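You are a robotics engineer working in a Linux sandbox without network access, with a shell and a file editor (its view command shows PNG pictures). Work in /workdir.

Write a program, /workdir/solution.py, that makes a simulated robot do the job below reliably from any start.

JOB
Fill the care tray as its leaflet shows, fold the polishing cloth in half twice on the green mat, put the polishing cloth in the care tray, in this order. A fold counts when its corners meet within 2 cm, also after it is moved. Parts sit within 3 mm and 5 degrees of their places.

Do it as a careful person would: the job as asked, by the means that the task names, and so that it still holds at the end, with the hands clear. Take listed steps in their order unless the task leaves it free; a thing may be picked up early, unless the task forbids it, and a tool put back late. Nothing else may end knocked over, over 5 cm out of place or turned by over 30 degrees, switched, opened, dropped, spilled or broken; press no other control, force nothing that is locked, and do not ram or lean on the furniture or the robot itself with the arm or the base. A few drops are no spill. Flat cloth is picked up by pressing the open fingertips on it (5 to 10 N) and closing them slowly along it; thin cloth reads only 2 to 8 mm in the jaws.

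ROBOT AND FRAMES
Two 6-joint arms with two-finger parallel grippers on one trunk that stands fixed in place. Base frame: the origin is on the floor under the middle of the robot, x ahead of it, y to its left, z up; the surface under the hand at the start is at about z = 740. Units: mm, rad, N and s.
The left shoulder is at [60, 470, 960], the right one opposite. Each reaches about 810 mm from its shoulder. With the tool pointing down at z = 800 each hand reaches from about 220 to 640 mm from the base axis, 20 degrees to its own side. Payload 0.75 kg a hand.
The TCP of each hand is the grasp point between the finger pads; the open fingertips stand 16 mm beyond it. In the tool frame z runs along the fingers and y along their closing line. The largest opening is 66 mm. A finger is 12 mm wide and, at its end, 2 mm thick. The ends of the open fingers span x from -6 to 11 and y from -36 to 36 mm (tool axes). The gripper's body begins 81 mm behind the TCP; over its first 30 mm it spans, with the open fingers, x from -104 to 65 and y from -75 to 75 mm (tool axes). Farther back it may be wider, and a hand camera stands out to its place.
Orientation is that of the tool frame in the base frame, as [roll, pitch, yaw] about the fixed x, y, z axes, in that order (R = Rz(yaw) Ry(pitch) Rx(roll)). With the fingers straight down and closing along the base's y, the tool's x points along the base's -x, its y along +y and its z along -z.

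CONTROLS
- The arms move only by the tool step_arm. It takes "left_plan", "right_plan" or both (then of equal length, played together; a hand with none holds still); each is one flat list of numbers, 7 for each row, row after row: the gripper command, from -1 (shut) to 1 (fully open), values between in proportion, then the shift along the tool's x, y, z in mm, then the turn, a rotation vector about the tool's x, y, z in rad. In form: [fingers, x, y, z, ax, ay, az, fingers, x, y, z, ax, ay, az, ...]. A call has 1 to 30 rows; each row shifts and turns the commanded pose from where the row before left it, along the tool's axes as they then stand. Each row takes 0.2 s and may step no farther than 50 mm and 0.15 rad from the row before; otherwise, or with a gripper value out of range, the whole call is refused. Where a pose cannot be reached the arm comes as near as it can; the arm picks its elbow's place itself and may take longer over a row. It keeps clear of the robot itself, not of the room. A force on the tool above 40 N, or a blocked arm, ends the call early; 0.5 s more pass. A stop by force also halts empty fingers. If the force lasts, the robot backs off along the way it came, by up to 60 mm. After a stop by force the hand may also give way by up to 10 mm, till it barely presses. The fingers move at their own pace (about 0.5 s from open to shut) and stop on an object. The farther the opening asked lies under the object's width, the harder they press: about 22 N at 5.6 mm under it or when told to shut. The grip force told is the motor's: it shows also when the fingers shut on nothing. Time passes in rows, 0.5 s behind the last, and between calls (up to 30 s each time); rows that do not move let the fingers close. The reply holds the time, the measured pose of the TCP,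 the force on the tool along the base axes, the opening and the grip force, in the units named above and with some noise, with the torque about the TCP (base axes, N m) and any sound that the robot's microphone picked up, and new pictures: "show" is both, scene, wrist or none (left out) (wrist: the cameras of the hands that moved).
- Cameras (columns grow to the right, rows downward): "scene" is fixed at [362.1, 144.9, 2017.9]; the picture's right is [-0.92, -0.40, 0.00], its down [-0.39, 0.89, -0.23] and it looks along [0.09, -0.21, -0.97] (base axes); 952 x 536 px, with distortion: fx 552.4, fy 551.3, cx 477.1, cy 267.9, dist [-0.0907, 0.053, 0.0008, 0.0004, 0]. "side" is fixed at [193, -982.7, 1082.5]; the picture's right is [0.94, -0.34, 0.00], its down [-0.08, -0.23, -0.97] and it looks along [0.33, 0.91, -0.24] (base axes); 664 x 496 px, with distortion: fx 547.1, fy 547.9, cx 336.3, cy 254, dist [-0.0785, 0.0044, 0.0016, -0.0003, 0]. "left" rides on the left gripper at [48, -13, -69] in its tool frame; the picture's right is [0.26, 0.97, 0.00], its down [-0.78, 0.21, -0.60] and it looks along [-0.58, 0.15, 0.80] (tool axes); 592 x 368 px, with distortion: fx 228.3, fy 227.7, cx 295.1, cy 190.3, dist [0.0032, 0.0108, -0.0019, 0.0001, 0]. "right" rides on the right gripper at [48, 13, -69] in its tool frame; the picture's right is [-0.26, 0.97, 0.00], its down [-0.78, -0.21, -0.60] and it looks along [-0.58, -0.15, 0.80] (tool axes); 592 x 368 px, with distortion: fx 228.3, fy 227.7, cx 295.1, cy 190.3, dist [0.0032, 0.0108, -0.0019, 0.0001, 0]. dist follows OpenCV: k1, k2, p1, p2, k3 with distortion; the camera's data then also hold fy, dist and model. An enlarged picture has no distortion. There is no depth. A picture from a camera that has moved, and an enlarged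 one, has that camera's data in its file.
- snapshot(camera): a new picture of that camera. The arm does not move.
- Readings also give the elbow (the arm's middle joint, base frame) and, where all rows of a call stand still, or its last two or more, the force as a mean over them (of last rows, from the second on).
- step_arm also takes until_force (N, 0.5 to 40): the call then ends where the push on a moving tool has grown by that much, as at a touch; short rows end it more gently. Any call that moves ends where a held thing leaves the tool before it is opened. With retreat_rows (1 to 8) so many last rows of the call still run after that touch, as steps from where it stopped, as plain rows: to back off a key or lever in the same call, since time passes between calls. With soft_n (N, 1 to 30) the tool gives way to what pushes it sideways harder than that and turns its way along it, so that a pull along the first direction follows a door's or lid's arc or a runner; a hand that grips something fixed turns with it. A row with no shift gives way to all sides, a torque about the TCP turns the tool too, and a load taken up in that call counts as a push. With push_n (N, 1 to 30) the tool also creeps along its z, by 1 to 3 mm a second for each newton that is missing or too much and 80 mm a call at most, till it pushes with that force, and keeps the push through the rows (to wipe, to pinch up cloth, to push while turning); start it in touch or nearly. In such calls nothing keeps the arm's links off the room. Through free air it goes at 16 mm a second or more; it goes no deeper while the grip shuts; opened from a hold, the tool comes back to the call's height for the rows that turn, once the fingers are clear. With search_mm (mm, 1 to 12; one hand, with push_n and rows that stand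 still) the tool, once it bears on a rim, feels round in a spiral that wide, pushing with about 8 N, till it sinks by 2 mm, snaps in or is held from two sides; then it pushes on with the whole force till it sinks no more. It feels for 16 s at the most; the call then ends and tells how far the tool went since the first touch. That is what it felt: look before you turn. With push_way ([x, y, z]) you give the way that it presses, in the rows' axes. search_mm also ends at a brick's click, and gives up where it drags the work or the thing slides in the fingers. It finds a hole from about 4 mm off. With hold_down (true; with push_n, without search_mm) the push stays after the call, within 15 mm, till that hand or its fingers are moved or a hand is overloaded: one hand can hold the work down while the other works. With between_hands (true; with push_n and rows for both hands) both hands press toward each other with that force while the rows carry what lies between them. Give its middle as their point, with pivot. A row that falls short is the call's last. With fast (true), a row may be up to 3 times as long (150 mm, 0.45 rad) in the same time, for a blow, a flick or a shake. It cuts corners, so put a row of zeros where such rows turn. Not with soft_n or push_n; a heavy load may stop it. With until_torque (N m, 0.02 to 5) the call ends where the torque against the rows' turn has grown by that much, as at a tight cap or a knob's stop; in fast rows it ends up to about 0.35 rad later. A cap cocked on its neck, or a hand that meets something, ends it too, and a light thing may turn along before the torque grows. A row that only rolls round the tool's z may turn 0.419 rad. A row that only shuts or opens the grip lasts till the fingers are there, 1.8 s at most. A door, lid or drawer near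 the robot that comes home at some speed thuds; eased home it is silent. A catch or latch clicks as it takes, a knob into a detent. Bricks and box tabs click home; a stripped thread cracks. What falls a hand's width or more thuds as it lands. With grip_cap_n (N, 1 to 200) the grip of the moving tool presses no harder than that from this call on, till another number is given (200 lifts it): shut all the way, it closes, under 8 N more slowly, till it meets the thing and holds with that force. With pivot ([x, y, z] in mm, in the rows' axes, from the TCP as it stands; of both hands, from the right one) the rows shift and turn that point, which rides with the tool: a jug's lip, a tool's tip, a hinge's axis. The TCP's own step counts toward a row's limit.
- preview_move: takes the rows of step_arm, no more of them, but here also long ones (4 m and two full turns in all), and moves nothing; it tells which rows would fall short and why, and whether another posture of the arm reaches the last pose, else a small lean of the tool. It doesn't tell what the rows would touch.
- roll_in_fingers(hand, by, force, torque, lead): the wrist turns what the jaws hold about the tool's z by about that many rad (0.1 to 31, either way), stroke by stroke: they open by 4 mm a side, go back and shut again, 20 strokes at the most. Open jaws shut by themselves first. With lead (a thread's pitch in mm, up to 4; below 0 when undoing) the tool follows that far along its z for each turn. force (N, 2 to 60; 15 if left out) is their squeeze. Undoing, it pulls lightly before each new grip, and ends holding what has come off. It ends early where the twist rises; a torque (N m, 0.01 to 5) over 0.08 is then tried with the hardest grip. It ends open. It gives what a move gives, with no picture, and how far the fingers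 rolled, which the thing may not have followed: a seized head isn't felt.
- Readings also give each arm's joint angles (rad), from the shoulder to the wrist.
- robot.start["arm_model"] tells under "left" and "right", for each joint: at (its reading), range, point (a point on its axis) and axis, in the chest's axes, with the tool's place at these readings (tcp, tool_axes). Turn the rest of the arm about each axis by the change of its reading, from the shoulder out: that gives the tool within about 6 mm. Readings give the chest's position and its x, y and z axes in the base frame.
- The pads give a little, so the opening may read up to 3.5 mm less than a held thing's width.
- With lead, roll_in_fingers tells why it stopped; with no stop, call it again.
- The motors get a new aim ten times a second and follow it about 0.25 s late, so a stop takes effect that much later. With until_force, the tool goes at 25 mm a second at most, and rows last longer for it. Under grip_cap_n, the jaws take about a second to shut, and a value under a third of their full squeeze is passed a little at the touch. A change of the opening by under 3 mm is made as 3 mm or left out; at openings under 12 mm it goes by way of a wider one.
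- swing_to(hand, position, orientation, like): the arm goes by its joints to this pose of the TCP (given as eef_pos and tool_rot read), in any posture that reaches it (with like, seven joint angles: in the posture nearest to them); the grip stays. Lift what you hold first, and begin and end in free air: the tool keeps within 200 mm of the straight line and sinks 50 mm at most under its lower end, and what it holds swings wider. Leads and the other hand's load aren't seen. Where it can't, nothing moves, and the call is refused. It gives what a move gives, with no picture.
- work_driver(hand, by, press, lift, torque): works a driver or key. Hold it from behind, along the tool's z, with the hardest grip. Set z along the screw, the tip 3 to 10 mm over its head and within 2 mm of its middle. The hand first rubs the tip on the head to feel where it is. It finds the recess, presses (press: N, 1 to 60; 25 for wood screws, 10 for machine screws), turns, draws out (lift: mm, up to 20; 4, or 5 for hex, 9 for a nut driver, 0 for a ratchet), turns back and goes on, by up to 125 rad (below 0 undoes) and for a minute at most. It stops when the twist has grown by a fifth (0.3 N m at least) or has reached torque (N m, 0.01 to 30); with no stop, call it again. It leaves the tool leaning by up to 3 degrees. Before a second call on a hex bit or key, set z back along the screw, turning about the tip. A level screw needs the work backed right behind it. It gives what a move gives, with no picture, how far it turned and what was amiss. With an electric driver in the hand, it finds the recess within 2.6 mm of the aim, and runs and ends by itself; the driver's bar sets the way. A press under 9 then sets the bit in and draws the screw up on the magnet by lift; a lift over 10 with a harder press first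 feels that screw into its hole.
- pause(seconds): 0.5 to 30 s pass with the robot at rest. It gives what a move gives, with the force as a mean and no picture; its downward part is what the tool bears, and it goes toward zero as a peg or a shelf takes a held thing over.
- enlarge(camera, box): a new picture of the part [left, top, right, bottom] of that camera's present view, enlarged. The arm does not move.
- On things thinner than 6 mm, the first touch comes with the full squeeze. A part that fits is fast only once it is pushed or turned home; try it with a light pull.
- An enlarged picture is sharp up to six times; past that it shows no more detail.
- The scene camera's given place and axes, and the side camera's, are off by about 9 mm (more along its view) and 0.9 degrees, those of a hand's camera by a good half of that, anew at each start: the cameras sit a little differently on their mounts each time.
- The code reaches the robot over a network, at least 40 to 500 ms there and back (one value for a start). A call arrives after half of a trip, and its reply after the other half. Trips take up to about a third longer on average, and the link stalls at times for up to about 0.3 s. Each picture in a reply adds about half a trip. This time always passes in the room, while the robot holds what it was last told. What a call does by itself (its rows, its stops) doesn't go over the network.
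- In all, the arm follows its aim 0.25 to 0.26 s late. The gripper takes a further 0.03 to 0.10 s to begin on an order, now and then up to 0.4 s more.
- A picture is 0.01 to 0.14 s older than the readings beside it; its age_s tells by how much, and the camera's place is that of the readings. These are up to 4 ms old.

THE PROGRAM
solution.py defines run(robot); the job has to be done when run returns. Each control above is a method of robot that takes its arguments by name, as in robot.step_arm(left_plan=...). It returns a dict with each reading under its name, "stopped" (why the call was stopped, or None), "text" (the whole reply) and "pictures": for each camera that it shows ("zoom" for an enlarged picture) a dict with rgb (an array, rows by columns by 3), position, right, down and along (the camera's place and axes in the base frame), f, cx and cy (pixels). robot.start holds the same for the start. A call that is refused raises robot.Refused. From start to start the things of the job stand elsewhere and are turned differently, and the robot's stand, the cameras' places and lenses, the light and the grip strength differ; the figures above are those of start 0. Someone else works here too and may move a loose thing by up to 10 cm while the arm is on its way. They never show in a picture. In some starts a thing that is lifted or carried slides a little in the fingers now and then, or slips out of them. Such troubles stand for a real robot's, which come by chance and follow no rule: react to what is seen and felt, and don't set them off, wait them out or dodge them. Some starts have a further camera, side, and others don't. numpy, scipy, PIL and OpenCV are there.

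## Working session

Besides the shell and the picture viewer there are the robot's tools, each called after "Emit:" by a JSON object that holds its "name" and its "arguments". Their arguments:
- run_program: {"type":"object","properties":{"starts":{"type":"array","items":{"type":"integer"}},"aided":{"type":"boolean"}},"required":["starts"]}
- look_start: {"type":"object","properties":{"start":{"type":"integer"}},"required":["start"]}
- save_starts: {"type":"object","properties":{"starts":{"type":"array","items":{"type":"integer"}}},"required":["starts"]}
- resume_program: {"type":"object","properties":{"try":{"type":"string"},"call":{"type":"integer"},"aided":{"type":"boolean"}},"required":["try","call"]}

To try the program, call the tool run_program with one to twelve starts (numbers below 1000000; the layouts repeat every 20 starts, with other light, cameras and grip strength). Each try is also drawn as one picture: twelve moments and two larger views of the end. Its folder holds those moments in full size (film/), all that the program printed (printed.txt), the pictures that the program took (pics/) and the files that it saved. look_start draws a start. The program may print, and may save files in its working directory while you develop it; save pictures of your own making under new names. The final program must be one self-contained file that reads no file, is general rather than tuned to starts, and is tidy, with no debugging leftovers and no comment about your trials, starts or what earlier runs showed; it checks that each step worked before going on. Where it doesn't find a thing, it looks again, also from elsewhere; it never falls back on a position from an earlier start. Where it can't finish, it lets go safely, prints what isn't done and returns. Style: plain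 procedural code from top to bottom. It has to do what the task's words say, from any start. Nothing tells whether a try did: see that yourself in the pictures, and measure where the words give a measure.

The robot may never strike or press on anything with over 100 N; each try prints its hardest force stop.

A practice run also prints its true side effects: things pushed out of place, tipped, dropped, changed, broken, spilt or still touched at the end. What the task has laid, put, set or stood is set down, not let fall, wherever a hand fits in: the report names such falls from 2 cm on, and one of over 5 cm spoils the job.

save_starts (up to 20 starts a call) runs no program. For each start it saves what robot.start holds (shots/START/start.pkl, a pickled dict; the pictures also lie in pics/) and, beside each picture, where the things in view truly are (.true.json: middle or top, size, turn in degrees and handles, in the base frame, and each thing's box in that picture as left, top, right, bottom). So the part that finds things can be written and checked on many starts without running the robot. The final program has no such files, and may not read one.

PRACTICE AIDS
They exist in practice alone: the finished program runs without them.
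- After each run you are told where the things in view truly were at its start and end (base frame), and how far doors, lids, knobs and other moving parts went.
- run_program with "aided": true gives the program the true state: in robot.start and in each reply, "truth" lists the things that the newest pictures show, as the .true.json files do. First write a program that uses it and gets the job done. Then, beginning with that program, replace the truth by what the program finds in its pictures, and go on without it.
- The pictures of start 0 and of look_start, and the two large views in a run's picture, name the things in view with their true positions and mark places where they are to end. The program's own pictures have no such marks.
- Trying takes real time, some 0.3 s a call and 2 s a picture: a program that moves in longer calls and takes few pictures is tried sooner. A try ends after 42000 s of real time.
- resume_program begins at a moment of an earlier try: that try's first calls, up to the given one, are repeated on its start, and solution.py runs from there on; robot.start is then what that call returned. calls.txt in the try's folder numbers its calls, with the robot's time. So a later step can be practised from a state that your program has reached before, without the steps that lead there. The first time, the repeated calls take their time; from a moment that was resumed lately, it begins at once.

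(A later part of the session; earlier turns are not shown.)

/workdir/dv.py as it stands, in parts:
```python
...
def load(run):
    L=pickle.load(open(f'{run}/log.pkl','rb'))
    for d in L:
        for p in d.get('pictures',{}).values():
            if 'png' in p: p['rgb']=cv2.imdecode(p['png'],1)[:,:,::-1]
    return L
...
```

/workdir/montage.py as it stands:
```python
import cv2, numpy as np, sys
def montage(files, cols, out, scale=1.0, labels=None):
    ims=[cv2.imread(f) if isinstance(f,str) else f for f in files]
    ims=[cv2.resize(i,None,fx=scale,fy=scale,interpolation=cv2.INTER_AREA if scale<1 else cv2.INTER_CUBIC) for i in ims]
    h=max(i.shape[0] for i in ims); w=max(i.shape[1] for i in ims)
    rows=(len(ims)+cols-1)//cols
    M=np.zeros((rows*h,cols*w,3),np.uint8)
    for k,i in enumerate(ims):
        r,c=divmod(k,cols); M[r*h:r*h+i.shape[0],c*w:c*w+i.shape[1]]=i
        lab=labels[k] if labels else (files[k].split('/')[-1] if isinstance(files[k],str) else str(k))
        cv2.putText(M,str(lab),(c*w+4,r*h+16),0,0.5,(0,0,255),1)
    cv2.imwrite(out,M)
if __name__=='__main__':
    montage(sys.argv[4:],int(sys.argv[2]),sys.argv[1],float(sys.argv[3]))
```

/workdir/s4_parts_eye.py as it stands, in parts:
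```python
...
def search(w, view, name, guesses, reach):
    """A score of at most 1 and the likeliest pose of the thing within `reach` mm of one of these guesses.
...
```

```bash
cd /workdir && cat s5_parts.py
```

```text
# ---------------------------------------------------------------- keeping clear

def solid(corners, step):
    """Points that fill a block whose 8 corners are ordered as a 2 x 2 x 2 array."""
    corners = np.reshape(corners, (2, 2, 2, 3)).astype(float)
    shares = [np.linspace(0, 1, 2 + int(np.linalg.norm(np.diff(corners, axis=k), axis=-1).max() / step)) for k in range(3)]
    return np.einsum("ia,jb,kc,abcd->ijkd", *[np.c_[1 - share, share] for share in shares], corners, optimize=True).reshape(-1, 3)


def hand_points(gap):
    body = [[(x, y, z) for x in xs for y in ys for z in zs] for xs, ys, zs in HAND_BODY]
    return np.vstack([solid(block, 7) for block in finger_blocks(gap)] + [solid(block, 12) for block in body])


def corners_of(name, pose):
    return carry(pose, np.vstack([corners for _, corners in pieces_of(name)]))


def moving_points(w, hand):
    """Points of the hand and of the part that it holds, in the tip frame."""
    arm, points = w.arms[hand], hand_points(max(w.arms[hand].gap, w.reading[hand + "_finger_gap"]))
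    return np.vstack([points, corners_of(arm.holds, arm.held)]) if arm.holds else points


def room_around(w, points, apart_from=None):
    """How near these points come to the bench, the tray or a known thing. Room below counts fourfold."""
    local = carry(np.linalg.inv(tray_pose(w)), points)
    beyond, height = (np.abs(local[:, :2]) - TRAY_HALF).max(1), local[:, 2]
    rim = np.maximum(np.abs(beyond + TRAY_WALL / 2) - TRAY_WALL / 2, height - TRAY_TOP)
    insert = np.maximum(np.maximum(beyond, local[:, 0] - INSERT_END), 4 * (height - INSERT_TOP))
    return min([rim.min(), insert.min(), 4 * height.min()] +
               [distance_to(name, pose, points).min() for name, pose in w.parts.items() if name != apart_from])


def roll_of(w, hand, pose):
    """How far the wrist is turned away from straight ahead."""
    return wrap(bearing(pose[:3, 1]) - np.pi / 2 - bearing(pose[:3, 3] - w.arms[hand].shoulder))


def way_between(w, hand, start, end):
    """Poses from start to end, with the wrist turning the way that its range allows."""
    yaws = [bearing(pose[:3, 3] - w.arms[hand].shoulder) + roll_of(w, hand, pose) for pose in (start, end)]
    first, last = (turn(-UP * yaw) @ pose[:3, :3] for yaw, pose in zip(yaws, (start, end)))
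    return [frame(start[:3, 3] + share * (end[:3, 3] - start[:3, 3]),
                  turn(UP * np.interp(share, (0, 1), yaws)) @ turn(share * turn_of(last @ first.T)) @ first)
            for share in np.linspace(0, 1, 25)]


def travel(w, hand, goal, stride=30.0):
    """Come down on a pose, by a way just high enough that the hand and its load pass over everything."""
    points, way = moving_points(w, hand), way_between(w, hand, true_pose(w, hand), shifted(goal, UP * 20))
    lows = [carry(pose, points)[:, 2].min() - bench_z(w) for pose in way]
    for level in range(22, 220, 10):
        lifted = [shifted(pose, UP * max(0, level - low)) for pose, low in zip(way, lows)]
        if all(room_around(w, carry(pose, points)) > 16 for pose in lifted):
            break
    glide(w, {hand: lifted + [goal]}, stride)


def park(w, hand):
    if np.linalg.norm(difference(park_pose(w, hand), true_pose(w, hand))[:3]) > 60:
        travel(w, hand, park_pose(w, hand), 45)


def rise(w, hand, height):
    """Go straight up till the tip is that far above the bench."""
    pose = true_pose(w, hand)
    if pose[2, 3] < bench_z(w) + height - 5:
        glide(w, {hand: [shifted(pose, UP * (bench_z(w) + height - pose[2, 3]))]}, 18)


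# ---------------------------------------------------------------- choosing how to hold a part
# A hold is the part's pose in the tip frame.

def like_places(name, pose, price=0.0):
    """This pose with the part turned about its height in every way that leaves it as it was."""
    return [(price, pose @ frame(0, turn(UP * angle))) for angle in ANY_TURN[::12 if "box" in PARTS[name] else 1]]


def standing_places(name, spot):
    """Ways to stand a part on this spot. A stick is best turned so that it faces both arms."""
    return [(8 * ("box" in PARTS[name]) * abs(wrap(yaw - np.pi / 4, np.pi / 2)), frame(spot, turn(UP * yaw))) for yaw in ANY_TURN]


def lying_places(w, hand, name, spot):
    """Ways to lay a part on this spot with its top toward that arm, which can then stand it up."""
    toward = bearing(w.arms[hand].shoulder - spot)
    return [(4 * abs(wrap(bearing(pose[:3, 2]) - toward)), pose @ frame(0, turn(UP * roll)))
            for pose in lying(name, spot) for roll in (0, np.pi) if abs(wrap(bearing(pose[:3, 2]) - toward)) < 0.7]


def width_in(name, held):
    shape = PARTS[name]
    if "box" in shape:
        return 2 * np.abs(held[1, :2]) @ shape["box"]
    return shape["width"]


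def gripped(name, held):
    """The hold once the jaws have centred the part and set it square between them."""
    angle = bearing(held[1, :2])
    angle -= wrap(angle, np.pi / 2) if "box" in PARTS[name] else 0
    pivot = carry(held, UP * -(held[:3, 3] @ held[:3, 2]))
    squaring = turn(np.cross(held[:3, :3] @ heading(angle), [0, 1, 0]))
    return frame(pivot * [1, 0, 1], squaring) @ frame(-pivot) @ held


def ways_to_hold(name, upright):
    """Holds with their prices. A lying part is held aslant, so that the hand can stand it up."""
    shape = PARTS[name]
    sides = [(side + off, 25 * abs(off)) for side in (0, np.pi / 2) for off in (0, -0.3, 0.3)] if "box" in shape else [(0, 0)]
    leans = (12, 0, 20, 28, 36, 44, -12, -24) if upright else (56, 48, 64, 76, 90, 104, 120, 132, -48, -56, -70, -90, -110, -130)
    for side, price in sides:
        for rank, height in enumerate(shape["grips"]):
            for lean in leans:
                axes = hand_axes(side, np.radians(lean))
                grip = frame(UP * height + (6 if upright else 2.5) * axes[:, 2], axes)
                yield price + 2 * rank + abs(abs(lean) - leans[0]) / 8 + 2 * (lean < 0), np.linalg.inv(grip)


def best_place(w, hand, name, held, places, opening):
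    """Of these priced poses of a held part, the one that suits the hand best, and its whole price."""
    options, best, points = [], (np.inf, None), hand_points(min(OPEN, width_in(name, held) + opening))
    for price, place in places:
        pose = place @ np.linalg.inv(held)
        if abs(pose[2, 1]) < 0.15 and pose[2, 2] < -0.2:
            spare = min(reach_to_spare(w, hand, shifted(pose, UP * lift)) for lift in (0, 90))
            if spare > 8:
                options.append((price + roll_of(w, hand, pose) ** 2 + max(0, 45 - spare) ** 2 / 200, place, pose))
    for price, place, pose in sorted(options, key=lambda option: option[0]):
        room = room_around(w, carry(pose, points), name) if price < best[0] else 0
        if room > 1.5:
            best = min(best, (price + max(0, 10 - room) ** 2 / 4, place), key=lambda pair: pair[0])
    return best


def choose_hold(w, hand, name, goals):
    """The price of bringing a part to one of these poses, the best hold, and the part's pose as turned for it."""
    best = (np.inf, None, None)
    for price, held in sorted(ways_to_hold(name, w.parts[name][2, 2] > 0.9), key=lambda way: way[0]):
        if price < best[0]:
            taking, place = best_place(w, hand, name, held, like_places(name, w.parts[name]), 16)
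            if price + taking < best[0]:
                putting = best_place(w, hand, name, gripped(name, held), goals, 9)[0]
                best = min(best, (price + taking + putting, held, place), key=lambda plan: plan[0])
    return best


# ---------------------------------------------------------------- finding the parts

def spots_around(w, middle, half, step):
    return [ground_under(w, point) for point in ground_grid(middle, half, step, 0).reshape(-1, 3)]


def look_at_spots(w, camera, spots, margin):
    return look(w, camera, np.vstack([np.add(spots, (x, y, z)) for x in (-margin, margin) for y in (-margin, margin) for z in (0, 90)]))


def guesses_at(w, name, spots, stances):
    in_stand = [w.parts["stand"] @ frame((0, y, 4)) for y in (-40, 40)] if "pen" in name and "stand" in w.parts else []
    return in_stand + [pose for spot in spots for stance in stances for pose in stance(name, spot)]


def hunt(w, name):
    """Look for a thing all over the bench, standing or fallen: from above, then through the hands' cameras."""
    stances, best = (standing,) if name == "stand" else (standing, lying), (0.0, None)
    last = w.parts[name][:3, 3] if name in w.parts else carry(mat_pose(w), (0, 300, 0))
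    areas = [last] + sorted((carry(mat_pose(w), (x, y, 0)) for x in (-90, 190) for y in (-420, -140, 140, 420)),
                            key=lambda area: np.linalg.norm(area - last))
    for area in areas:
        spots = spots_around(w, area, (100, 100), 100)
        found = search(w, look_at_spots(w, "scene", spots, 70), name, guesses_at(w, name, spots, stances), 60)
        best = max(best, found, key=lambda found: found[0])
        note('   hunt', name, area, round(found[0], 2), None if found[1] is None else found[1][:3, 2:].T.ravel())
        if best[0] > 0.62:
            return best[1]
    for area in areas[:5] if best[1] is None else [best[1][:3, 3]] + areas[:4]:
        hand = "left" if area[1] > 0 else "right"
        way = (area - w.arms[hand].shoulder) * [1, 1, 0]
        outlook = w.arms[hand].shoulder + unit(way) * np.clip(np.linalg.norm(way) - 90, 260, 530)
        travel(w, hand, frame([*outlook[:2], bench_z(w) + 190], hand_axes(bearing(way))), 45)
        view = look(w, hand)
        score, pose = search(w, view, name, guesses_at(w, name, spots_around(w, area, (120, 120), 60), stances), 35)
        note('   hunt', hand, name, area, round(score, 2), None if pose is None else pose[:3, 2:].T.ravel())
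        park(w, hand)
        if score > 0.62:
            return pose
    if best[0] < 0.45:
        raise Stuck(f"the {name} was not found")
    return best[1]


def find_parts(w):
    """Make sure of every part that is not in the tray or in a hand, where it was or else anew."""
    zone = spots_around(w, carry(mat_pose(w), (40, 330, 0)), (220, 165), 110)
    names = [name for name in PARTS if name not in w.seated and name not in [arm.holds for arm in w.arms.values()]]
    if "stand" not in w.parts:
        view, names = look_at_spots(w, "scene", zone, 50), ["stand"] + names
    elif names:
        view = look_at_spots(w, "scene", [w.parts[name][:3, 3] for name in names], 60)
    lost = []
    for name in names:
        if name in w.parts:
            score, pose = search(w, view, name, [w.parts[name]], 5)
        else:
            score, pose = search(w, view, name, guesses_at(w, name, [] if "pen" in name else zone, (standing,)), 10 if "pen" in name else 70)
        note('   seen', name, round(score, 2), '' if name not in w.parts or pose is None else (pose - w.parts[name])[:3, 3])
        if score > (0.36 if name in w.parts else 0.5):
            w.parts[name] = pose
        else:
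            lost.append(name)
    for name in lost:
        w.parts[name] = hunt(w, name)


def relay_spot(w, view, name):
    """A free, even place on the cloth or mat that both hands reach well."""
    best = (np.inf, None)
    for spot in carry(mat_pose(w), ground_grid((0, 0), np.subtract(MAT_HALF, 35), 10, 0)).reshape(-1, 3):
        price = max(np.linalg.norm(spot - arm.shoulder) for arm in w.arms.values()) + abs(spot[1]) / 4
        price += 1.2 * max(0, w.state[0] - MAT_HALF[0] + 70 - spot[0])
        if price < best[0]:
            yellow = is_yellow(colours_at(view, ring(spot + UP * MAT_TOP, PARTS[name]["width"] / 2 + 18, 12)[:, 0]))
            price += 8 * min(yellow.sum(), (~yellow).sum()) + 3 * max(0, 70 - room_around(w, spot[None] + UP * 30, name))
            best = min(best, (price, spot + UP * (CLOTH_TOP if yellow.mean() > 0.5 else MAT_TOP)), key=lambda pair: pair[0])
    return best[1]


def look_over(w):
    """With both hands out of the way, see where the tray and the parts are now."""
    for hand in HANDS:
        park(w, hand)
    before = tray_pose(w)
    if not follow_tray(w) and not any(find_tray(w, look(w, "scene")) for _ in range(2)):
        raise Stuck("the care tray was not found")
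    note('   tray', difference(tray_pose(w), before)[[0, 1, 5]] * [1, 1, 57])
    find_parts(w)


# ---------------------------------------------------------------- taking and setting down

def look_at_part(w, hand, name, pose, margin=14.0):
    return look(w, hand, np.vstack([corners_of(name, pose) + margin * heading(k * np.pi / 2) for k in range(4)]))


def best_fit(w, view, name, guesses, spread, reach):
    """Fit from one guess after the other, till a fit is good."""
    best = (guesses[0], 0.0)
    for guess in guesses:
        best = max(best, fit_part(w, view, name, guess, spread, reach), key=lambda fit: fit[1])
        if best[1] > 0.72:
            break
    return best


def take(w, hand, name, held):
    """Look at a part from close by, come down on it and grip it."""
    arm, pose = w.arms[hand], w.parts[name]
    grip = pose @ np.linalg.inv(held)
    arm.gap = min(OPEN, width_in(name, held) + 16)
    height = corners_of(name, pose)[:, 2].max() + 18 - grip[2, 3]
    outlook = shifted(grip, height * (UP - grip[:3, 2] * [1, 1, 0]))
    while room_around(w, carry(outlook, moving_points(w, hand))) < 10:
        outlook = shifted(outlook, UP * 10)
    travel(w, hand, outlook, 40)
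    guesses = [pose] + [shifted(pose, 7 * heading(angle)) for angle in ANY_TURN[::4]]
    pose, edges = best_fit(w, look_at_part(w, hand, name, pose), name, guesses, np.diag([4, 4, 1.2, 0.02, 0.02, 0.3]), 6)
    note(name, hand, 'moved', difference(pose, w.parts[name])[:3], round(edges, 2), 'lean', np.degrees(np.arccos(-grip[2, 2])).round(), 'yaw', np.degrees(bearing(grip[:3, 1]) - np.pi / 2).round(), 'spare', round(reach_to_spare(w, hand, grip)), 'room', round(room_around(w, carry(grip, moving_points(w, hand)), name), 1))
    if edges < 0.5:
        w.misses.append((name, middle_of(name, w.parts[name])))
        raise Setback(f"the {name} is not where it was")
    w.parts[name], grip = pose, pose @ np.linalg.inv(held)
    travel(w, hand, shifted(grip, UP * 14), 20)
    for attempt in range(3):
        glide(w, {hand: [grip]}, 6)
        miss = carry(np.linalg.inv(grip), true_pose(w, hand)[:3, 3])
        note('   miss', miss)
        if np.abs(miss).max() < 3.5 or attempt == 2:
            break
        glide(w, {hand: [shifted(grip, UP * 30), shifted(grip, UP * 14)]}, 8)
    opening, width = arm.gap, width_in(name, gripped(name, held))
    set_gap(w, {hand: np.r_[np.linspace(opening, width - 2, 5), 0, 0]})
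    gap = w.reading[hand + "_finger_gap"]
    note('   shut', _state(w, [hand]))
    if not width - 5 < gap < width + 3:
        set_gap(w, {hand: [opening] * 2})
        raise Setback(f"the {hand} hand did not get the {name}")
    arm.holds, arm.load, arm.held = name, gap, gripped(name, np.linalg.inv(true_pose(w, hand)) @ w.parts.pop(name))


def check_hold(w, hand, view=None):
    """See how the part sits in the fingers: it may have slid down or swung about the pads."""
    arm = w.arms[hand]
    view = view or look_at_part(w, hand, arm.holds, true_pose(w, hand) @ arm.held, 20)
    check_grip(w, hand)
    tip = view.pose @ np.linalg.inv(arm.lens)
    pads, guess = carry(tip, (0, 0, -8)), tip @ arm.held
    spread = np.c_[np.kron(np.eye(2), tip[:3, :3]) * [0.5, 0.5, 0.5, 0.015, 0.06, 0.02], np.r_[3 * UP, 0, 0, 0]]
    spread[:3] += np.cross(spread[3:].T, guess[:3, 3] - pads).T
    guesses = [frame(pads - UP * slide, turn(tip[:3, 1] * swing)) @ frame(-pads) @ guess
               for swing in (0, 0.13, -0.13, 0.26, -0.26) for slide in (0, 7, 14)]
    pose, edges = best_fit(w, view, arm.holds, guesses, spread, 4)
    note('   hold', (np.linalg.inv(tip) @ pose - arm.held)[:3, 3], 'tilt', np.degrees(np.cross(guess[:3, 2], pose[:3, 2]) @ tip[:3, :3]), round(edges, 2))
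    if edges > 0.4:
        arm.held = np.linalg.inv(tip) @ pose


def let_go(w, hand, opening):
    arm, gap = w.arms[hand], w.reading[hand + "_finger_gap"]
    w.parts[arm.holds], arm.holds = true_pose(w, hand) @ arm.held, None
    set_gap(w, {hand: np.minimum(OPEN, gap + np.array([-3, 0, 3, opening, opening]))})


def foot_of(w, hand):
    return true_pose(w, hand) @ w.arms[hand].held


def set_down(w, hand, places):
    """Set the held part down in one of these poses, a little firmly, so that it is not let fall."""
    arm, name = w.arms[hand], w.arms[hand].holds
    place = best_place(w, hand, name, arm.held, places, 9)[1]
    if place is None:
        place = foot_of(w, hand)
        place = shifted(place, places[0][1][:3, 3] - place[:3, 3] + UP * (place[2, 3] - corners_of(name, place)[:, 2].min()))

    def over(height):
        return shifted(place, UP * height) @ np.linalg.inv(arm.held)

    travel(w, hand, over(18))
    check_hold(w, hand)
    glide(w, {hand: [over(18), over(8)]}, 6)
    for depth in (2.5, 4, 6):
        touched = glide(w, {hand: [over(-depth)]}, 2.5, until_force=6)
        note('   down', touched, (foot_of(w, hand) - place)[:3, 3], np.degrees(np.cross(place[:3, 2], foot_of(w, hand)[:3, 2])), _state(w, [hand]))
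        if foot_of(w, hand)[2, 3] < place[2, 3] + depth - 2:
            break
    let_go(w, hand, min(26, 9 + room_around(w, carry(true_pose(w, hand), moving_points(w, hand)))))
    w.parts[name] = shifted(place, (w.parts[name] - place)[:3, 3] * [1, 1, 0])
    rise(w, hand, PARTS[name]["height"] + 25)


def look_at_hole(w, name):
    """From one picture, see how the part sits in the right hand and where exactly its hole is."""
    mouth = carry(hole_pose(w, name), UP * HOLE_DEPTH)
    view = look(w, "right", np.vstack([ring(mouth, 50, 8)[:, 0], true_pose(w, "right")[:3, 3]]))
    check_hold(w, "right", view)
    for other, place in [*w.parts.items(), (name, foot_of(w, "right"))]:
        for _, corners in pieces_of(other):
            hide(view, carry(place, corners), 3)
    w.spread[TRAY, TRAY] += np.diag([2.0, 2.0, 0.008]) ** 2
    before = hole_pose(w, name)[:3, 3] - true_pose(w, 'right')[:3, 3]
    found = calibrate(w, view, ["holes"], 7 * pixels_per_mm(view, mouth))
    note('   holes', found, hole_pose(w, name)[:3, 3] - true_pose(w, 'right')[:3, 3] - before)
    return found


def seat(w, name):
    """Put the part in the right hand into its hole. Returns whether it went in.

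    The hand tilts a little on its way down, so that all joints keep running and none sticks."""
    hand, arm = "right", w.arms["right"]
    place = best_place(w, hand, name, arm.held, like_places(name, hole_pose(w, name)), 9)[1]
    if place is None:
        return False
    spin, errors, allowance = np.linalg.inv(hole_pose(w, name)) @ place, [], np.zeros(3)
    tilts = [0.003 * heading(bearing(place[:3, 3] - arm.shoulder) + angle) for angle in ANY_TURN[3::6]]

    def over(height, tilt=np.zeros(3)):
        twist = np.r_[allowance + UP * (HOLE_DEPTH + height), tilt * max(height, -5)]
        return nudged(hole_pose(w, name) @ spin, twist) @ np.linalg.inv(arm.held)

    def miss():
        return (foot_of(w, hand) - hole_pose(w, name))[:3, 3]

    for attempt in range(8):
        camera_side = over(0)[:3, 0]
        for height in (22, 45):
            travel(w, hand, shifted(over(height), -(22 + (33 + height) * camera_side[2]) * camera_side * [1, 1, 0]))
            if look_at_hole(w, name):
                break
        else:
            raise Setback(f"the hole for the {name} is not where it was")
        joints = joints_for(w, hand, over(0), read_joints(w, hand))
        tilt = max(tilts, key=lambda tilt: np.abs(joints_for(w, hand, over(15, tilt), joints) - joints)[:5].min())
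        glide(w, {hand: [over(max(30, height), tilt), over(12, tilt)]}, 8)
        glide(w, {hand: [over(level, tilt) for level in (0, -5, -HOLE_DEPTH - 4)]}, 3, until_force=3.5)
        note('   went', miss(), w.reading['right_force'])
        if 3 < miss()[2] < HOLE_DEPTH - 3 or miss()[2] > HOLE_DEPTH + 3:
            glide(w, {hand: [shifted(true_pose(w, hand), -UP * (miss()[2] + 4))]}, 3, until_force=5)
            note('   more', miss(), w.reading['right_force'])
        if miss()[2] < 4:
            check_hold(w, hand)
        if miss()[2] < 4:
            let_go(w, hand, 9)
            w.seated.append(name)
            rise(w, hand, PARTS[name]["height"] + 25)
            return True
        errors.append((miss() - allowance) * [1, 1, 0])
        allowance = 0.25 * attempt * heading(2.4 * attempt) - np.sum(errors, axis=0) / (len(errors) + 1.5)
        glide(w, {hand: [shifted(true_pose(w, hand), UP * (HOLE_DEPTH + 22 - miss()[2]))]}, 7)
    return False


def stand_for_right(w, name, spot):
    """Stand a part on the spot. A fallen one may first have to be laid there the other way round."""
    for laying in (False, True):
        goals = {hand: lying_places(w, hand, name, spot) if laying else standing_places(name, spot) for hand in HANDS}
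        plans = {hand: choose_hold(w, hand, name, goals[hand]) for hand in HANDS}
        hand = min(HANDS, key=lambda hand: plans[hand][0])
        if plans[hand][1] is not None:
            _, held, w.parts[name] = plans[hand]
            take(w, hand, name, held)
            set_down(w, hand, goals[hand])
            if laying:
                raise Setback(f"the {name} had to be turned round")
            return
    raise Stuck(f"the {name} is out of reach")


def bring_to_tray(w, name):
    """Take a part with the right hand and seat it. One out of its reach is first stood on the mat for it."""
    look_over(w)
    spot, goals = relay_spot(w, look(w, "scene"), name), like_places(name, hole_pose(w, name))
    if w.arms["left"].holds:
        set_down(w, "left", standing_places(name, spot))
    elif not w.arms["right"].holds and (w.parts[name][2, 2] < 0.9 or choose_hold(w, "right", name, goals)[0] > 5):
        stand_for_right(w, name, spot)
    park(w, "left")
    if not w.arms["right"].holds:
        _, held, place = choose_hold(w, "right", name, goals)
        if held is None:
            raise Setback(f"the right hand has no hold on the {name}")
        w.parts[name] = place
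        take(w, "right", name, held)
    if not seat(w, name):
        set_down(w, "right", standing_places(name, spot))
        raise Setback(f"the {name} did not go into its hole")


def persist(w, what, step, *arguments, tries=8):
    """Repeat a step after each setback, that often at the most."""
    for attempt in range(tries):
        try:
            for hand in HANDS if attempt else ():
                rise(w, hand, 130)
            return step(w, *arguments)
        except Setback as setback:
            print(f"Trying again: {setback}")
            note('SETBACK', setback, len(w.robot.log))
    raise Stuck(f"{what} failed {tries} times")
```

```bash
cd /workdir && cat s4_parts_eye.py devhook.py p3.py dd.py d13.py
```

```text
# ---------------------------------------------------------------- seeing the parts
# A part's pose has its origin in the middle of its foot and z along its height.

def shape_of(name):
    return STAND if name == "stand" else PARTS[name]


def distance_to(name, pose, points):
    """Roughly how far these points lie outside that thing; below zero inside it."""
    shape, local = shape_of(name), (points - pose[:3, 3]) @ pose[:3, :3]
    height = local[..., 2]
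    if "box" in shape:
        aside = (np.abs(local[..., :2]) - shape["box"]).max(-1)
    else:
        levels = np.array([piece[1:] for piece in shape["stack"]], float)
        aside = np.hypot(local[..., 0], local[..., 1]) - np.interp(height, levels[:, :2].ravel(), levels[:, 2:].ravel())
    return np.maximum(aside, np.maximum(-height, height - shape["height"]))


def pieces_of(name):
    """The thing as convex pieces: the colour and the corners of each."""
    shape = shape_of(name)
    if "box" in shape:
        (x, y), z = shape["box"], shape["height"]
        return [(shape["colour"], np.array([(i * x, j * y, k * z) for i in (-1, 1) for j in (-1, 1) for k in (0, 1)], float))]
    return [(colour, np.vstack([ring(UP * low, lower, 16)[:, 0], ring(UP * high, upper, 16)[:, 0]]))
            for colour, low, high, lower, upper in shape["stack"]]


def own_outline(name, eye):
    """The edges and the limbs of a thing in its own frame, for a camera at `eye` in that frame."""
    shape, lines = shape_of(name), []
    if "box" in shape:
        corners = pieces_of(name)[0][1]
        for a, b in [(a, b) for a in range(8) for b in range(a) if a ^ b in (1, 2, 4)]:
            middle = (corners[a] + corners[b]) / 2
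            lines.append(straight(corners[a], corners[b], unit(corners.mean(0) - middle),
                                  int(np.linalg.norm(corners[a] - corners[b]) / 3) + 2))
        return np.vstack(lines)
    below, was_facing = None, eye[2] < 0
    for colour, low, high, lower, upper in shape["stack"] + [(None, shape["height"], None, 0, 0)]:
        rim = ring(UP * low, max(lower, below[1]) if below else lower, 16 + int(shape["width"]))
        if colour:
            limb = (lower + (upper - lower) / (high - low) * (eye[2] - low)) / np.hypot(eye[0], eye[1])
            facing = -rim[:, 2] @ heading(bearing(eye)) > limb
            for sign in (-1, 1) if abs(limb) < 0.98 else ():
                outward = heading(bearing(eye) + sign * np.arccos(limb))
                lines.append(straight(UP * low + lower * outward, UP * high + upper * outward, -outward, int((high - low) / 3)))
        else:
            facing = np.full(len(rim), eye[2] > low)
        lines.append(rim[(facing != was_facing) | facing & bool(colour and below and below[0] != colour)])
        below, was_facing = (colour, upper), facing
    return np.vstack(lines)


def visible_outline(w, view, name, pose):
    """Those rows of the thing's own outline that neither it, the tray nor another known thing covers."""
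    eye = view.pose[:3, 3]
    outline = own_outline(name, carry(np.linalg.inv(pose), eye))
    points = carry(pose, outline[:, 0])
    rays = points[:, None] + unit(eye - points)[:, None] * np.r_[1:12, 12:130:3][:, None]
    in_tray = carry(np.linalg.inv(tray_pose(w)), points)
    sunk = (np.abs(in_tray[:, :2]) < TRAY_HALF).all(1) & (in_tray[:, 0] < INSERT_END) & (in_tray[:, 2] < INSERT_TOP - 1.5)
    free = (distance_to(name, pose, rays).min(1) > -0.25) & ~sunk
    for other, place in w.parts.items():
        if other != name:
            free &= distance_to(other, place, rays).min(1) > 1
    return outline[free]


def pixels_per_mm(view, points):
    return view.focal[0] / np.maximum(20, (points - view.pose[:3, 3]) @ view.pose[:3, 2])


def fit_part(w, view, name, guess, spread, reach):
    """Fit a part's edges in a picture. `spread` holds, as columns, the twists by which it may be off.

    Bright or rounded things look a little larger or smaller than they are, so their swell is fitted too.
    Returns the pose and the share of its visible edges that were found where that pose has them."""
    pose, amounts = guess, np.zeros(spread.shape[1] + 1)

    def placed(outline):
        return carry_outline(pose, outline - 0.25 * amounts[-1] * outline[:, 2:] * [[1], [0], [0]])

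    for width in reaches(reach * pixels_per_mm(view, guess[:3, 3])):
        outline = visible_outline(w, view, name, pose)
        if len(outline) < 10:
            return pose, 0.0
        pixels, normals, found, visible = find_edges(view, view.tint, placed(outline), width, 0.07)
        outline, pixels, normals = (rows[found & visible] for rows in (outline, pixels, normals))
        for scale in (width, width / 2, width / 3):
            points, _, inward = np.moveaxis(placed(outline), 1, 0)
            slopes, misses = edge_slopes(view, points, normals), ((pixels - project(view, points)) * normals).sum(1)
            slopes = np.c_[twist_slopes(slopes, points, pose[:3, 3]) @ spread, -0.25 * (slopes * inward).sum(1)]
            amounts = amounts + robust_step(slopes, misses, max(scale, 1), np.eye(len(amounts)), amounts)[0]
            pose = nudged(guess, spread @ amounts[:-1])
    return pose, (np.abs(misses) < 0.6 + 0.4 * pixels_per_mm(view, points)).sum() / max(25, visible.sum())


def on_the_level(shift, swing=0.4):
    """The spread of a thing that may have shifted and turned on a level top."""
    return np.diag([shift, shift, 0.3, 0.002, 0.002, swing])


def learn_cast(w, view):
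    """Take the mat's margin as that camera's measure of colour."""
    margin = carry(mat_pose(w), oblong(UP * MAT_TOP, np.subtract(MAT_HALF, 8), 60)[:, 0])
    tints = sample(np.where(view.hidden[..., None], np.float32(np.nan), view.tint), project(view, margin))
    w.casts[view.name] = np.nanmedian(tints, axis=0)


def likeness(w, view, colour):
    """How much each pixel looks like that colour, from 0 to 1."""
    if colour not in view.likeness:
        middle, width = COLOURS[colour]
        away = (((view.tint - w.casts[view.name] - middle) / width) ** 2).sum(-1)
        view.likeness[colour] = (np.exp(-away ** 2 / 40) * ~view.hidden).astype(np.float32)
    return view.likeness[colour]


def paint(view, name, pose):
    """Weights for each of the thing's colours, high on it and negative just around it, and their top left pixel."""
    pieces, level = pieces_of(name), carry(np.linalg.inv(pose), view.pose[:3, 3])[2]
    pieces.sort(key=lambda piece: -abs(piece[1][:, 2].mean() - level))
    hulls = [project(view, carry(pose, corners)) for _, corners in pieces]
    margin = int(4 * pixels_per_mm(view, pose[:3, 3])) + 1
    corner = np.vstack(hulls).min(0).astype(int) - margin
    labels = np.zeros((np.vstack(hulls).max(0).astype(int) + margin + 1 - corner)[::-1], np.uint8)
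    colours = sorted({colour for colour, _ in pieces})
    for (colour, _), hull in zip(pieces, hulls):
        cv2.fillConvexPoly(labels, cv2.convexHull((hull - corner).round().astype(np.int32)), 1 + colours.index(colour))
    outside, weights, total = ndimage.distance_transform_edt(labels == 0) > margin / 4, {}, 1e-9
    for index, colour in enumerate(colours, 1):
        inside = labels == index
        if colour in COLOURS and inside.any():
            around, size = outside & (ndimage.distance_transform_edt(~inside) < margin), np.sqrt(inside.sum())
            weights[colour] = inside / size - around * size / max(around.sum(), 2.5 * size * margin)
            total += size
    return {colour: (weight / total).astype(np.float32) for colour, weight in weights.items()}, corner


def point_under(view, pixel, height):
    """The point at that height which an enlarged picture shows at this pixel."""
    ray = view.pose[:3, :3] @ np.r_[(pixel - view.centre) / view.focal, 1]
    return view.pose[:3, 3] + ray * (height - view.pose[2, 3]) / ray[2]


def match_colours(w, view, name, pose, reach):
    """Slide the thing's colours over the picture, up to `reach` mm from this pose: the best score and pose."""
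    weights, corner = paint(view, name, pose)
    reach, scores = int(reach * pixels_per_mm(view, pose[:3, 3])), 0
    for colour, weight in weights.items():
        window = cv2.warpAffine(likeness(w, view, colour), np.c_[np.eye(2), reach - corner],
                                tuple(int(size + 2 * reach) for size in weight.shape[::-1]))
        scores = scores + cv2.matchTemplate(window, weight, cv2.TM_CCORR)
    shift = np.array(np.unravel_index(scores.argmax(), scores.shape)[::-1]) - reach
    middle = carry(pose, UP * 0.6 * shape_of(name)["height"])
    return scores.max(), shifted(pose, point_under(view, project(view, middle) + shift, middle[2]) - middle)


def ground_under(w, point):
    """The point of the bench, mat or tray that lies under this one."""
    on_mat, in_tray = (carry(np.linalg.inv(pose), point)[:2] for pose in (mat_pose(w), tray_pose(w)))
    height = CLOTH_TOP if (np.abs(on_mat) < MAT_HALF).all() else 0
    if (np.abs(in_tray) < TRAY_HALF).all():
        height = INSERT_TOP if in_tray[0] < INSERT_END else TRAY_FLOOR
    return np.array([point[0], point[1], bench_z(w) + height])


def standing(name, spot):
    return [frame(spot, turn(UP * yaw)) for yaw in ANY_TURN[:12 if "box" in shape_of(name) else 1]]


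def lying(name, spot):
    shape = PARTS[name]
    rests = zip((0, np.pi / 2), shape["box"]) if "box" in shape else [(0, shape["width"] / 2)]
    return [frame(spot + UP * rise, turn(UP * yaw) @ turn([0, -np.pi / 2, 0]) @ turn(UP * roll)) @ frame(UP * -shape["height"] / 2)
            for roll, rise in rests for yaw in ANY_TURN]


def middle_of(name, pose):
    return carry(pose, UP * shape_of(name)["height"] / 2)


def search(w, view, name, guesses, reach):
    """A score of at most 1 and the likeliest pose of the thing within `reach` mm of one of these guesses.

    Places where a hand has missed it before score less."""
    rough = sorted((match_colours(w, view, name, pose, reach) for pose in guesses), key=lambda found: -found[0])
    best, tried = (0.0, None), []
    for _, pose in rough:
        middle = middle_of(name, pose)
        taken = any(distance_to(other, place, middle) < 2 for other, place in w.parts.items() if other != name)
        if len(tried) < 10 and not taken and sum(np.linalg.norm(middle - other) < 30 for other in tried) < 3:
            tried.append(middle)
            pose, edges = fit_part(w, view, name, match_colours(w, view, name, pose, 10)[1], on_the_level(3), 3)
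            score = np.sqrt(max(0, match_colours(w, view, name, pose, 0)[0]) * edges)
            score *= 0.6 ** sum(missed == name and np.linalg.norm(place - middle) < 15 for missed, place in w.misses)
            best = max(best, (score, pose), key=lambda found: found[0])
    return best




# ================================================================ development only
import pickle as _pickle, time as _time, traceback as _tb
np.set_printoptions(precision=2, suppress=True, linewidth=170)
import builtins as _b
def note(*a): _b.print(*a, file=open('notes.txt', 'a'))
class _Logger:
    def __init__(s, robot):
        s._r = robot; s.start = robot.start; s.Refused = robot.Refused; s.log = [('start', {}, s._pack(robot.start))]
    def _pack(s, r):
        d = dict(r); d['pictures'] = {}
        for c, p in (r.get('pictures') or {}).items():
            p = dict(p); p['png'] = cv2.imencode('.png', p.pop('rgb')[:, :, ::-1], [cv2.IMWRITE_PNG_COMPRESSION, 1])[1]; d['pictures'][c] = p
        return d
    def __getattr__(s, name):
        def f(**kw):
            r = getattr(s._r, name)(**kw)
            if r.get('stopped') and 'as was asked' not in r['stopped']: note('   !!', len(s.log), r['stopped'][:110])
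            s.log.append((name, kw, s._pack(r))); return r
        return f
def _truth(r): return {t['name'].replace('touch up ', '').replace('filler ', '') + ('_top' if 'top' in t else ''): t for t in r.get('truth', [])}
_run = run
def run(robot):
    if getattr(robot, 'replaying', False) is True: return _run(robot)
    lg = _Logger(robot); t = _time.process_time()
    try: _run(lg)
    except Exception: _tb.print_exc()
    finally:
        _pickle.dump(lg.log, open('log.pkl', 'wb')); print('cpu', round(_time.process_time() - t, 1))
def _save(w, name):
    d = dict(vars(w)); n = len(w.robot.log) - 1 + getattr(w, 'calls0', 0); d.pop('robot'); d.pop('reading'); d['calls0'] = n
    _pickle.dump(d, open(f'ckpt_{name}.pkl', 'wb')); note('checkpoint', name, 'after call', n)
def _load(robot, run, name):
    import glob
    w = SimpleNamespace(**_pickle.load(open(glob.glob(f'/workdir/runs/{run}/ckpt_{name}.pkl')[0], 'rb')))
    w.robot, w.reading = robot, robot.start
    for a in w.arms.values(): vars(a).setdefault('holds', None); vars(a).setdefault('held', None); vars(a).setdefault('load', 0.0)
    vars(w).setdefault('casts', {}); vars(w).setdefault('misses', [])
    return w
def _snap(w, cam='scene', around=None):
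    if around is None: return call(w, 'snapshot', camera=cam)
    v = make_view(w.sidepic, cam) if cam == 'side' else w.lenses[cam]
    v.pose = v.told
    px = project(v, around); size = np.array(v.rgb.shape[1::-1]); half = size / 2 * np.clip((np.ptp(px, axis=0) / size).max(), 1 / 6, 0.9)
    mid = np.clip((px.min(0) + px.max(0)) / 2, half, size - half)
    return call(w, 'enlarge', camera=cam, box=[float(x) for x in np.r_[mid - half, mid + half]])
def _state(w, hands=HANDS):
    return ' '.join(f"{h[0]}: p{true_pose(w, h)[:3, 3].round(1)} F{np.array(w.reading[h + '_force'])} gap {w.reading[h + '_finger_gap']} {w.reading[h + '_finger_force']}" for h in hands)
def _mine(w, r, p):
    m = _truth(r).get('green mat_top'); w.true_mat = m['top'] if m else w.true_mat
    return carry(mat_pose(w), np.array(p, float) - w.true_mat + [0, 0, 2])
def _corners(w, tag=''):
    r = _snap(w, 'scene', carry(mat_pose(w), oblong((0, -100, 0), (200, 330), 2)[:, 0])); c = _truth(r).get('polishing cloth')
    if c is None: note(tag, 'cloth not seen'); return None
    C = _mine(w, r, c['own_corners']); w.hull = _mine(w, r, c['corners']); note(tag, C.round().astype(int).tolist(), 'hull', w.hull[:, :2].round().astype(int).tolist(), c['top_z'], c['lies_open']); return C
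def _side(w):
    if w.sidepic is not None: _snap(w, 'side', carry(mat_pose(w), oblong((0, -100, 50), (200, 200), 2)[:, 0]))

def run(robot):
    w = begin(robot)
    survey(w); _save(w, 'survey')
    _snap(w, 'scene', carry(mat_pose(w), [(x, y, z) for x in (215, 330) for y in (-260, 160) for z in (0, 280)]))
    for name in PARTS:
        persist(w, name, bring_to_tray, name)
        _save(w, name.replace(' ', '_'))
    look_over(w); _save(w, 'parts')
# offline access to recorded runs
from replay import *
import subprocess, copy
from types import SimpleNamespace
subprocess.run('cd /workdir; (cat s[0-8]_*.py; echo "def run(robot): pass"; cat devhook.py) > /tmp/lib.py', shell=True)
S = module('/tmp/lib.py')
STARTS=(1,3,4,5,7,8,13,15,16,18)
def world(run, name):
    w = SimpleNamespace(**pickle.load(open(f'/workdir/runs/{run}/ckpt_{name}.pkl','rb'))); w.log=pickle.load(open(f'/workdir/runs/{run}/log.pkl','rb')); return w
def view_of(w, k):
    name, kw, r = w.log[k]; r = unpack(r); cam = kw['camera']
    if 'left_eef_pos' in r: w.reading = r
    else: w.reading = next(x[2] for x in w.log[k::-1] if 'left_eef_pos' in x[2])
    v = S.make_view(list(r['pictures'].values())[0], cam)
    if cam != 'scene': v.joints = S.read_joints(w, cam)
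    S.place_view(w, v)
    if cam != 'scene':
        for b in S.finger_blocks(w.reading[cam + '_finger_gap']): S.hide(v, S.carry(v.pose @ np.linalg.inv(w.arms[cam].lens), b), int(2 + v.focal[0] / 200))
    return v
def true_parts(w):
    T = {}
    for x in w.log: T.update(S._truth(x[2]))
    w.true_mat = T['green mat_top']['top']; P = {}
    for n, s in S.PARTS.items():
        if n in T:
            p = S._mine(w, {}, T[n]['centre']) - S.UP * s['height'] / 2; p[2] = S.bench_z(w) + (4 if 'pen' in n else 0)
            P[n] = S.frame(p, S.turn(S.UP * (np.radians(T[n]['yaw'] + 90) + w.state[3])))
    P['stand'] = S.frame([*((P['beech pen'] + P['white pen'])[:2, 3] / 2), S.bench_z(w)], S.turn(S.UP * w.state[3]))
    return P
def overlay(w, v, name, pose, size=260, mark=True):
    o = S.visible_outline(w, v, name, pose); px = S.project(v, S.carry(pose, o[:, 0]))
    c = (px.min(0) + px.max(0)) / 2; k = size / (np.ptp(px, axis=0).max() + 24)
    M = np.array([[k, 0, size / 2 - k * c[0]], [0, k, size / 2 - k * c[1]]])
    im = cv2.warpAffine(bgr(v), M, (size, size), flags=cv2.INTER_CUBIC)
    return draw(im, px * k + M[:, 2], (0, 255, 0), 0.8) if mark else im
OLD=['polish tin','oil bottle','wax brush','beech pen','white pen','beech stick','white stick']

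def scatter(P,size=(480,340),lim=2):
    im=np.full((size[1],size[0],3),255,np.uint8); lo,hi=P[:,:2].min(0),P[:,:2].max(0); pad=(hi-lo)*.06+1e-6; lo,hi=lo-pad,hi+pad
    f=lambda x,y:(int((x-lo[0])/(hi[0]-lo[0])*size[0]),int((hi[1]-y)/(hi[1]-lo[1])*size[1]))
    for k in (0,1):
        st=min([s for s in (.1,.2,.5,1,2,5,10,20,50) if (hi[k]-lo[k])/s<10])
        for t in np.arange(np.ceil(lo[k]/st),hi[k]/st)*st:
            a,b=(f(t,lo[1]),f(t,hi[1])) if k==0 else (f(lo[0],t),f(hi[0],t)); cv2.line(im,a,b,(215,215,215)); cv2.putText(im,f'{t:.1f}',(a[0]+1,a[1]-3),0,.38,(0,0,0))
    for x,y,c in P:
        c=np.clip(c/lim,-1,1); cv2.circle(im,f(x,y),2,(int(127-127*c),int(160*(1-abs(c))),int(127+127*c)),-1)
    return im
from dd import *
import time
w=world('031_start8','oil_bottle'); w.reading=w.log[155-1][2] if 'left_eef_pos' in w.log[154][2] else w.log[153][2]
spot=np.array([375,0,S.bench_z(w)+3.6])
for name in ('beech pen','oil bottle','white stick','polish tin'):
  for at in ((380,0),(430,30),(420,230),(600,250),(380,-100)):
    out=''
    t=time.time()
    for yaw in range(0,24,2):
        keep=dict(w.parts); w.parts={k:v for k,v in w.parts.items() if k in w.seated and k!=name}
        w.parts[name]=S.lying(name,S.ground_under(w,at))[yaw]
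        a=min(S.choose_hold(w,h,name,S.standing_places(name,spot))[0] for h in S.HANDS)
        b=min(S.choose_hold(w,h,name,S.lying_places(w,h,name,spot))[0] for h in S.HANDS) if a==np.inf else 0
        out+=f' {a:4.0f}' if a<np.inf else f' L{b:3.0f}'
        w.parts=keep
    print(name,at,out,round((time.time()-t)/12,1))
```

```bash
cd /workdir && sed -i 's/S.ground_under(w,at)/S.ground_under(w,(*at,0))/' d13.py && time python3 d13.py 2>&1 | tail -30; nproc; cat last.sh; ls runs/031_start7/pics | head -40
```

```text
beech pen (380, 0)     5    4    9    6    5    8 L 13    8    5    5    9    4 0.2
beech pen (430, 30)     5    4    6    6    8 L 16 L 15   11    4    6    9    5 0.2
beech pen (420, 230)     5    5    3    1    1    1    1    2    3    5    9 L  7 0.1
beech pen (600, 250)     5    5    6 L 16 L 18 L 18 L 19 L 17 L 15    4    6    9 0.2
beech pen (380, -100)  Linf Linf Linf L 25 Linf Linf Linf Linf    6    6    4   18 0.2
oil bottle (380, 0)     5    4 L  4    6    5    8 L 14    8    5    5 L  4    4 0.2
oil bottle (430, 30)     5    4    6    6    8 L 17 L 15   14    4    6 L  4    5 0.2
oil bottle (420, 230)     5    5    3    1    1    1    1    2    3    5    9 L  8 0.1
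oil bottle (600, 250)     5    6    6 L 16 L 18 L 19 L 19 L 17 L 16    4    6 L  4 0.2
oil bottle (380, -100)  Linf Linf Linf L 15 Linf Linf Linf Linf   27    6   17 Linf 0.3
white stick (380, 0)     6    6 L  4   12    6   10 L 14   10    6    6 L  4    5 0.6
white stick (430, 30)     6    5   10    8    9 L 18 L 16 L 12    6    6 L  4    5 0.7
white stick (420, 230)     5    6    4    3    2    2    2    3    5    6   14 L  7 0.5
white stick (600, 250)     5    6    7 L 16 Linf Linf Linf L 18 L 14    6    6 L  4 1.0
white stick (380, -100)  Linf Linf Linf Linf Linf Linf Linf Linf    9    5    5 Linf 1.1
polish tin (380, 0)     5    5 L  4    6    5    9 L 15    9    5    6 L  4    5 0.1
polish tin (430, 30)     6    4    6    6    8 L 20 L 17 L 13    4    6 L  4    5 0.1
polish tin (420, 230)     6    5    3    2    1    2    1    2    3    5    5 L  7 0.1
polish tin (600, 250)     5    6    6 Linf Linf Linf Linf Linf L 16    4    6 L  4 0.1
polish tin (380, -100)  L 23 L 23 L 23 Linf L 24 L 26 L 28 Linf Linf    4 Linf Linf 0.2
2
#!/bin/bash
# montage of the last N pictures of the newest run
cd /workdir; d=$(ls -d runs/* | tail -1); python3 - "$d" "${1:-12}" "${2:-3}" <<'PY'
import sys,glob,cv2
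from montage import montage
fs=[f for f in sorted(glob.glob(sys.argv[1]+'/pics/*.png'),key=lambda f:int(f.split('/')[-1].split('_')[0])) if '/000_' not in f][-int(sys.argv[2]):]
import numpy as np
ims=[]
for f in fs:
    im=cv2.imread(f); s=min(520/im.shape[1],350/im.shape[0]); ims.append(cv2.resize(im,None,fx=s,fy=s,interpolation=cv2.INTER_AREA))
montage(ims,int(sys.argv[3]),'v/a.png')
PY
000_left.json
000_left.png
000_right.json
000_right.png
000_scene.json
000_scene.png
000_side.json
000_side.png
002_scene.json
002_scene.png
003_scene.json
003_scene.png
004_zoom.json
004_zoom.png
007_zoom.json
007_zoom.png
009_left.json
009_left.png
012_left.json
012_left.png
014_left.json
014_left.png
018_left.json
018_left.png
020_left.json
020_left.png
023_left.json
023_left.png
025_left.json
025_left.png
028_left.json
028_left.png
031_left.json
031_left.png
034_left.json
034_left.png
038_zoom.json
038_zoom.png
040_right.json
040_right.png
real	1m17.346s
user	1m16.568s
sys	0m0.152s
```

```bash
cd /workdir && cat > /tmp/l.py <<'E'
import sys; sys.path.insert(0,'/workdir')
import glob,cv2,re,pickle,numpy as np
from montage import montage
ims=[]
for d in sorted(glob.glob('/workdir/runs/031_*')):
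    n=int(re.search(r'survey after call (\d+)',open(d+'/notes.txt').read())[1])
    L=pickle.load(open(d+'/log.pkl','rb'))
    p=list(L[n+1][2]['pictures'].values())[0]
    im=cv2.imdecode(p['png'],1); print(d,im.shape)
    ims.append(cv2.resize(im,None,fx=.62,fy=.62,interpolation=cv2.INTER_AREA))
montage(ims,2,'/workdir/v/a.png')
E
python3 /tmp/l.py
```

```text
/workdir/runs/031_start13 (537, 952, 3)
/workdir/runs/031_start21 (537, 952, 3)
/workdir/runs/031_start23 (537, 952, 3)
/workdir/runs/031_start25 (537, 952, 3)
/workdir/runs/031_start7 (537, 952, 3)
/workdir/runs/031_start8 (537, 952, 3)
```

View /workdir/v/a.png

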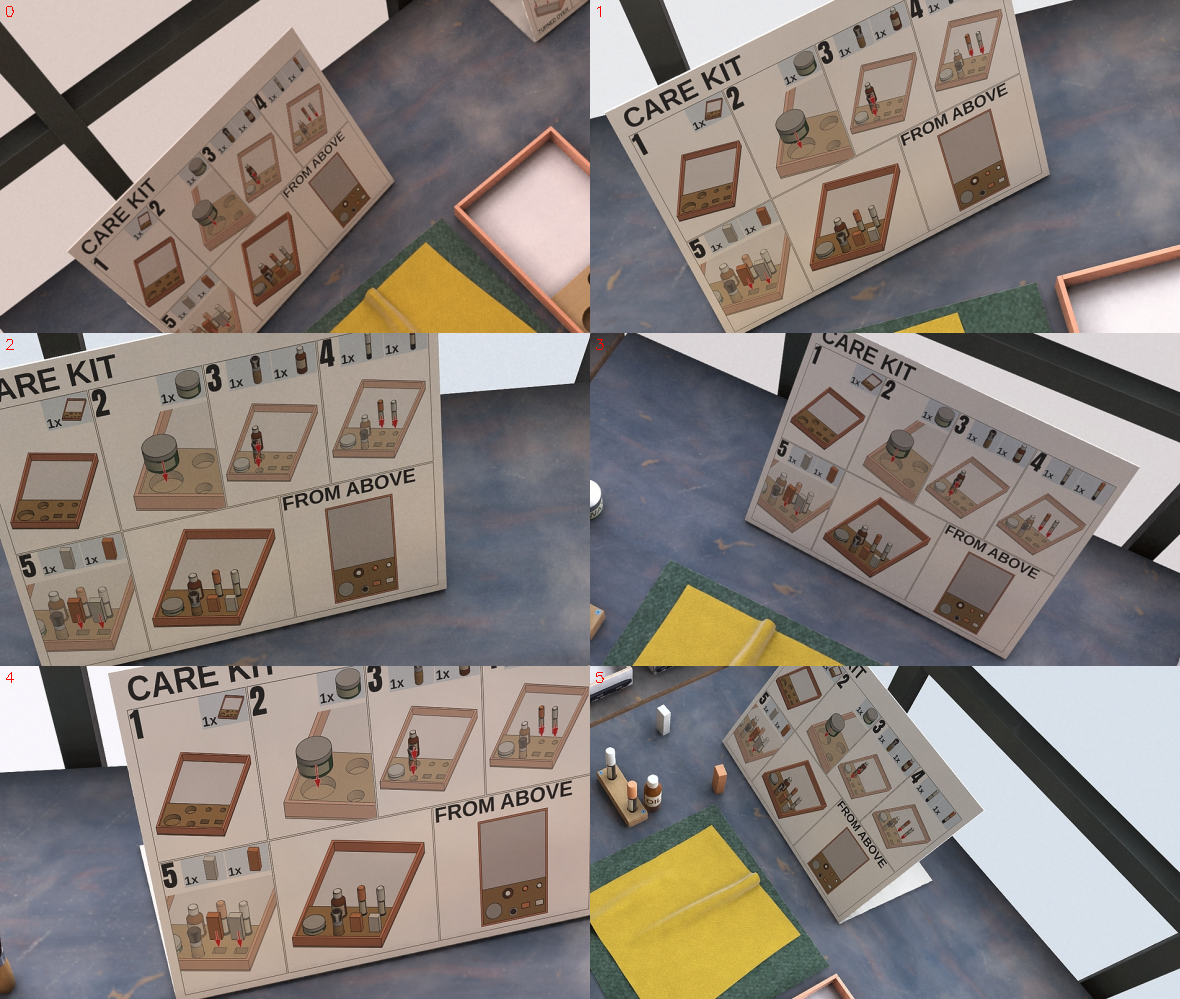

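```bash
cd /workdir && python3 - <<'E'
import cv2,glob,json
from montage import montage
a=cv2.imread('runs/031_start13/pics/000_scene.png'); 
import pickle,re
d='runs/031_start13'
n=int(re.search(r'survey after call (\d+)',open(d+'/notes.txt').read())[1])
L=pickle.load(open(d+'/log.pkl','rb'))
im=cv2.imdecode(list(L[n+1][2]['pictures'].values())[0]['png'],1)
b=cv2.resize(im[0:130,740:952],None,fx=3,fy=3,interpolation=cv2.INTER_CUBIC)
montage([a,b],2,'v/a.png')
t=json.load(open(glob.glob('shots/13/pics/*scene.true.json')[0]))
print([x['name'] for x in (t if isinstance(t,list) else t['things'])])
E
```

```text
['polish tin', 'oil bottle', 'wax brush', 'beech touch up pen', 'white touch up pen', 'beech filler stick', 'white filler stick', 'polishing cloth', 'green mat', 'care tray', 'care tray']
```

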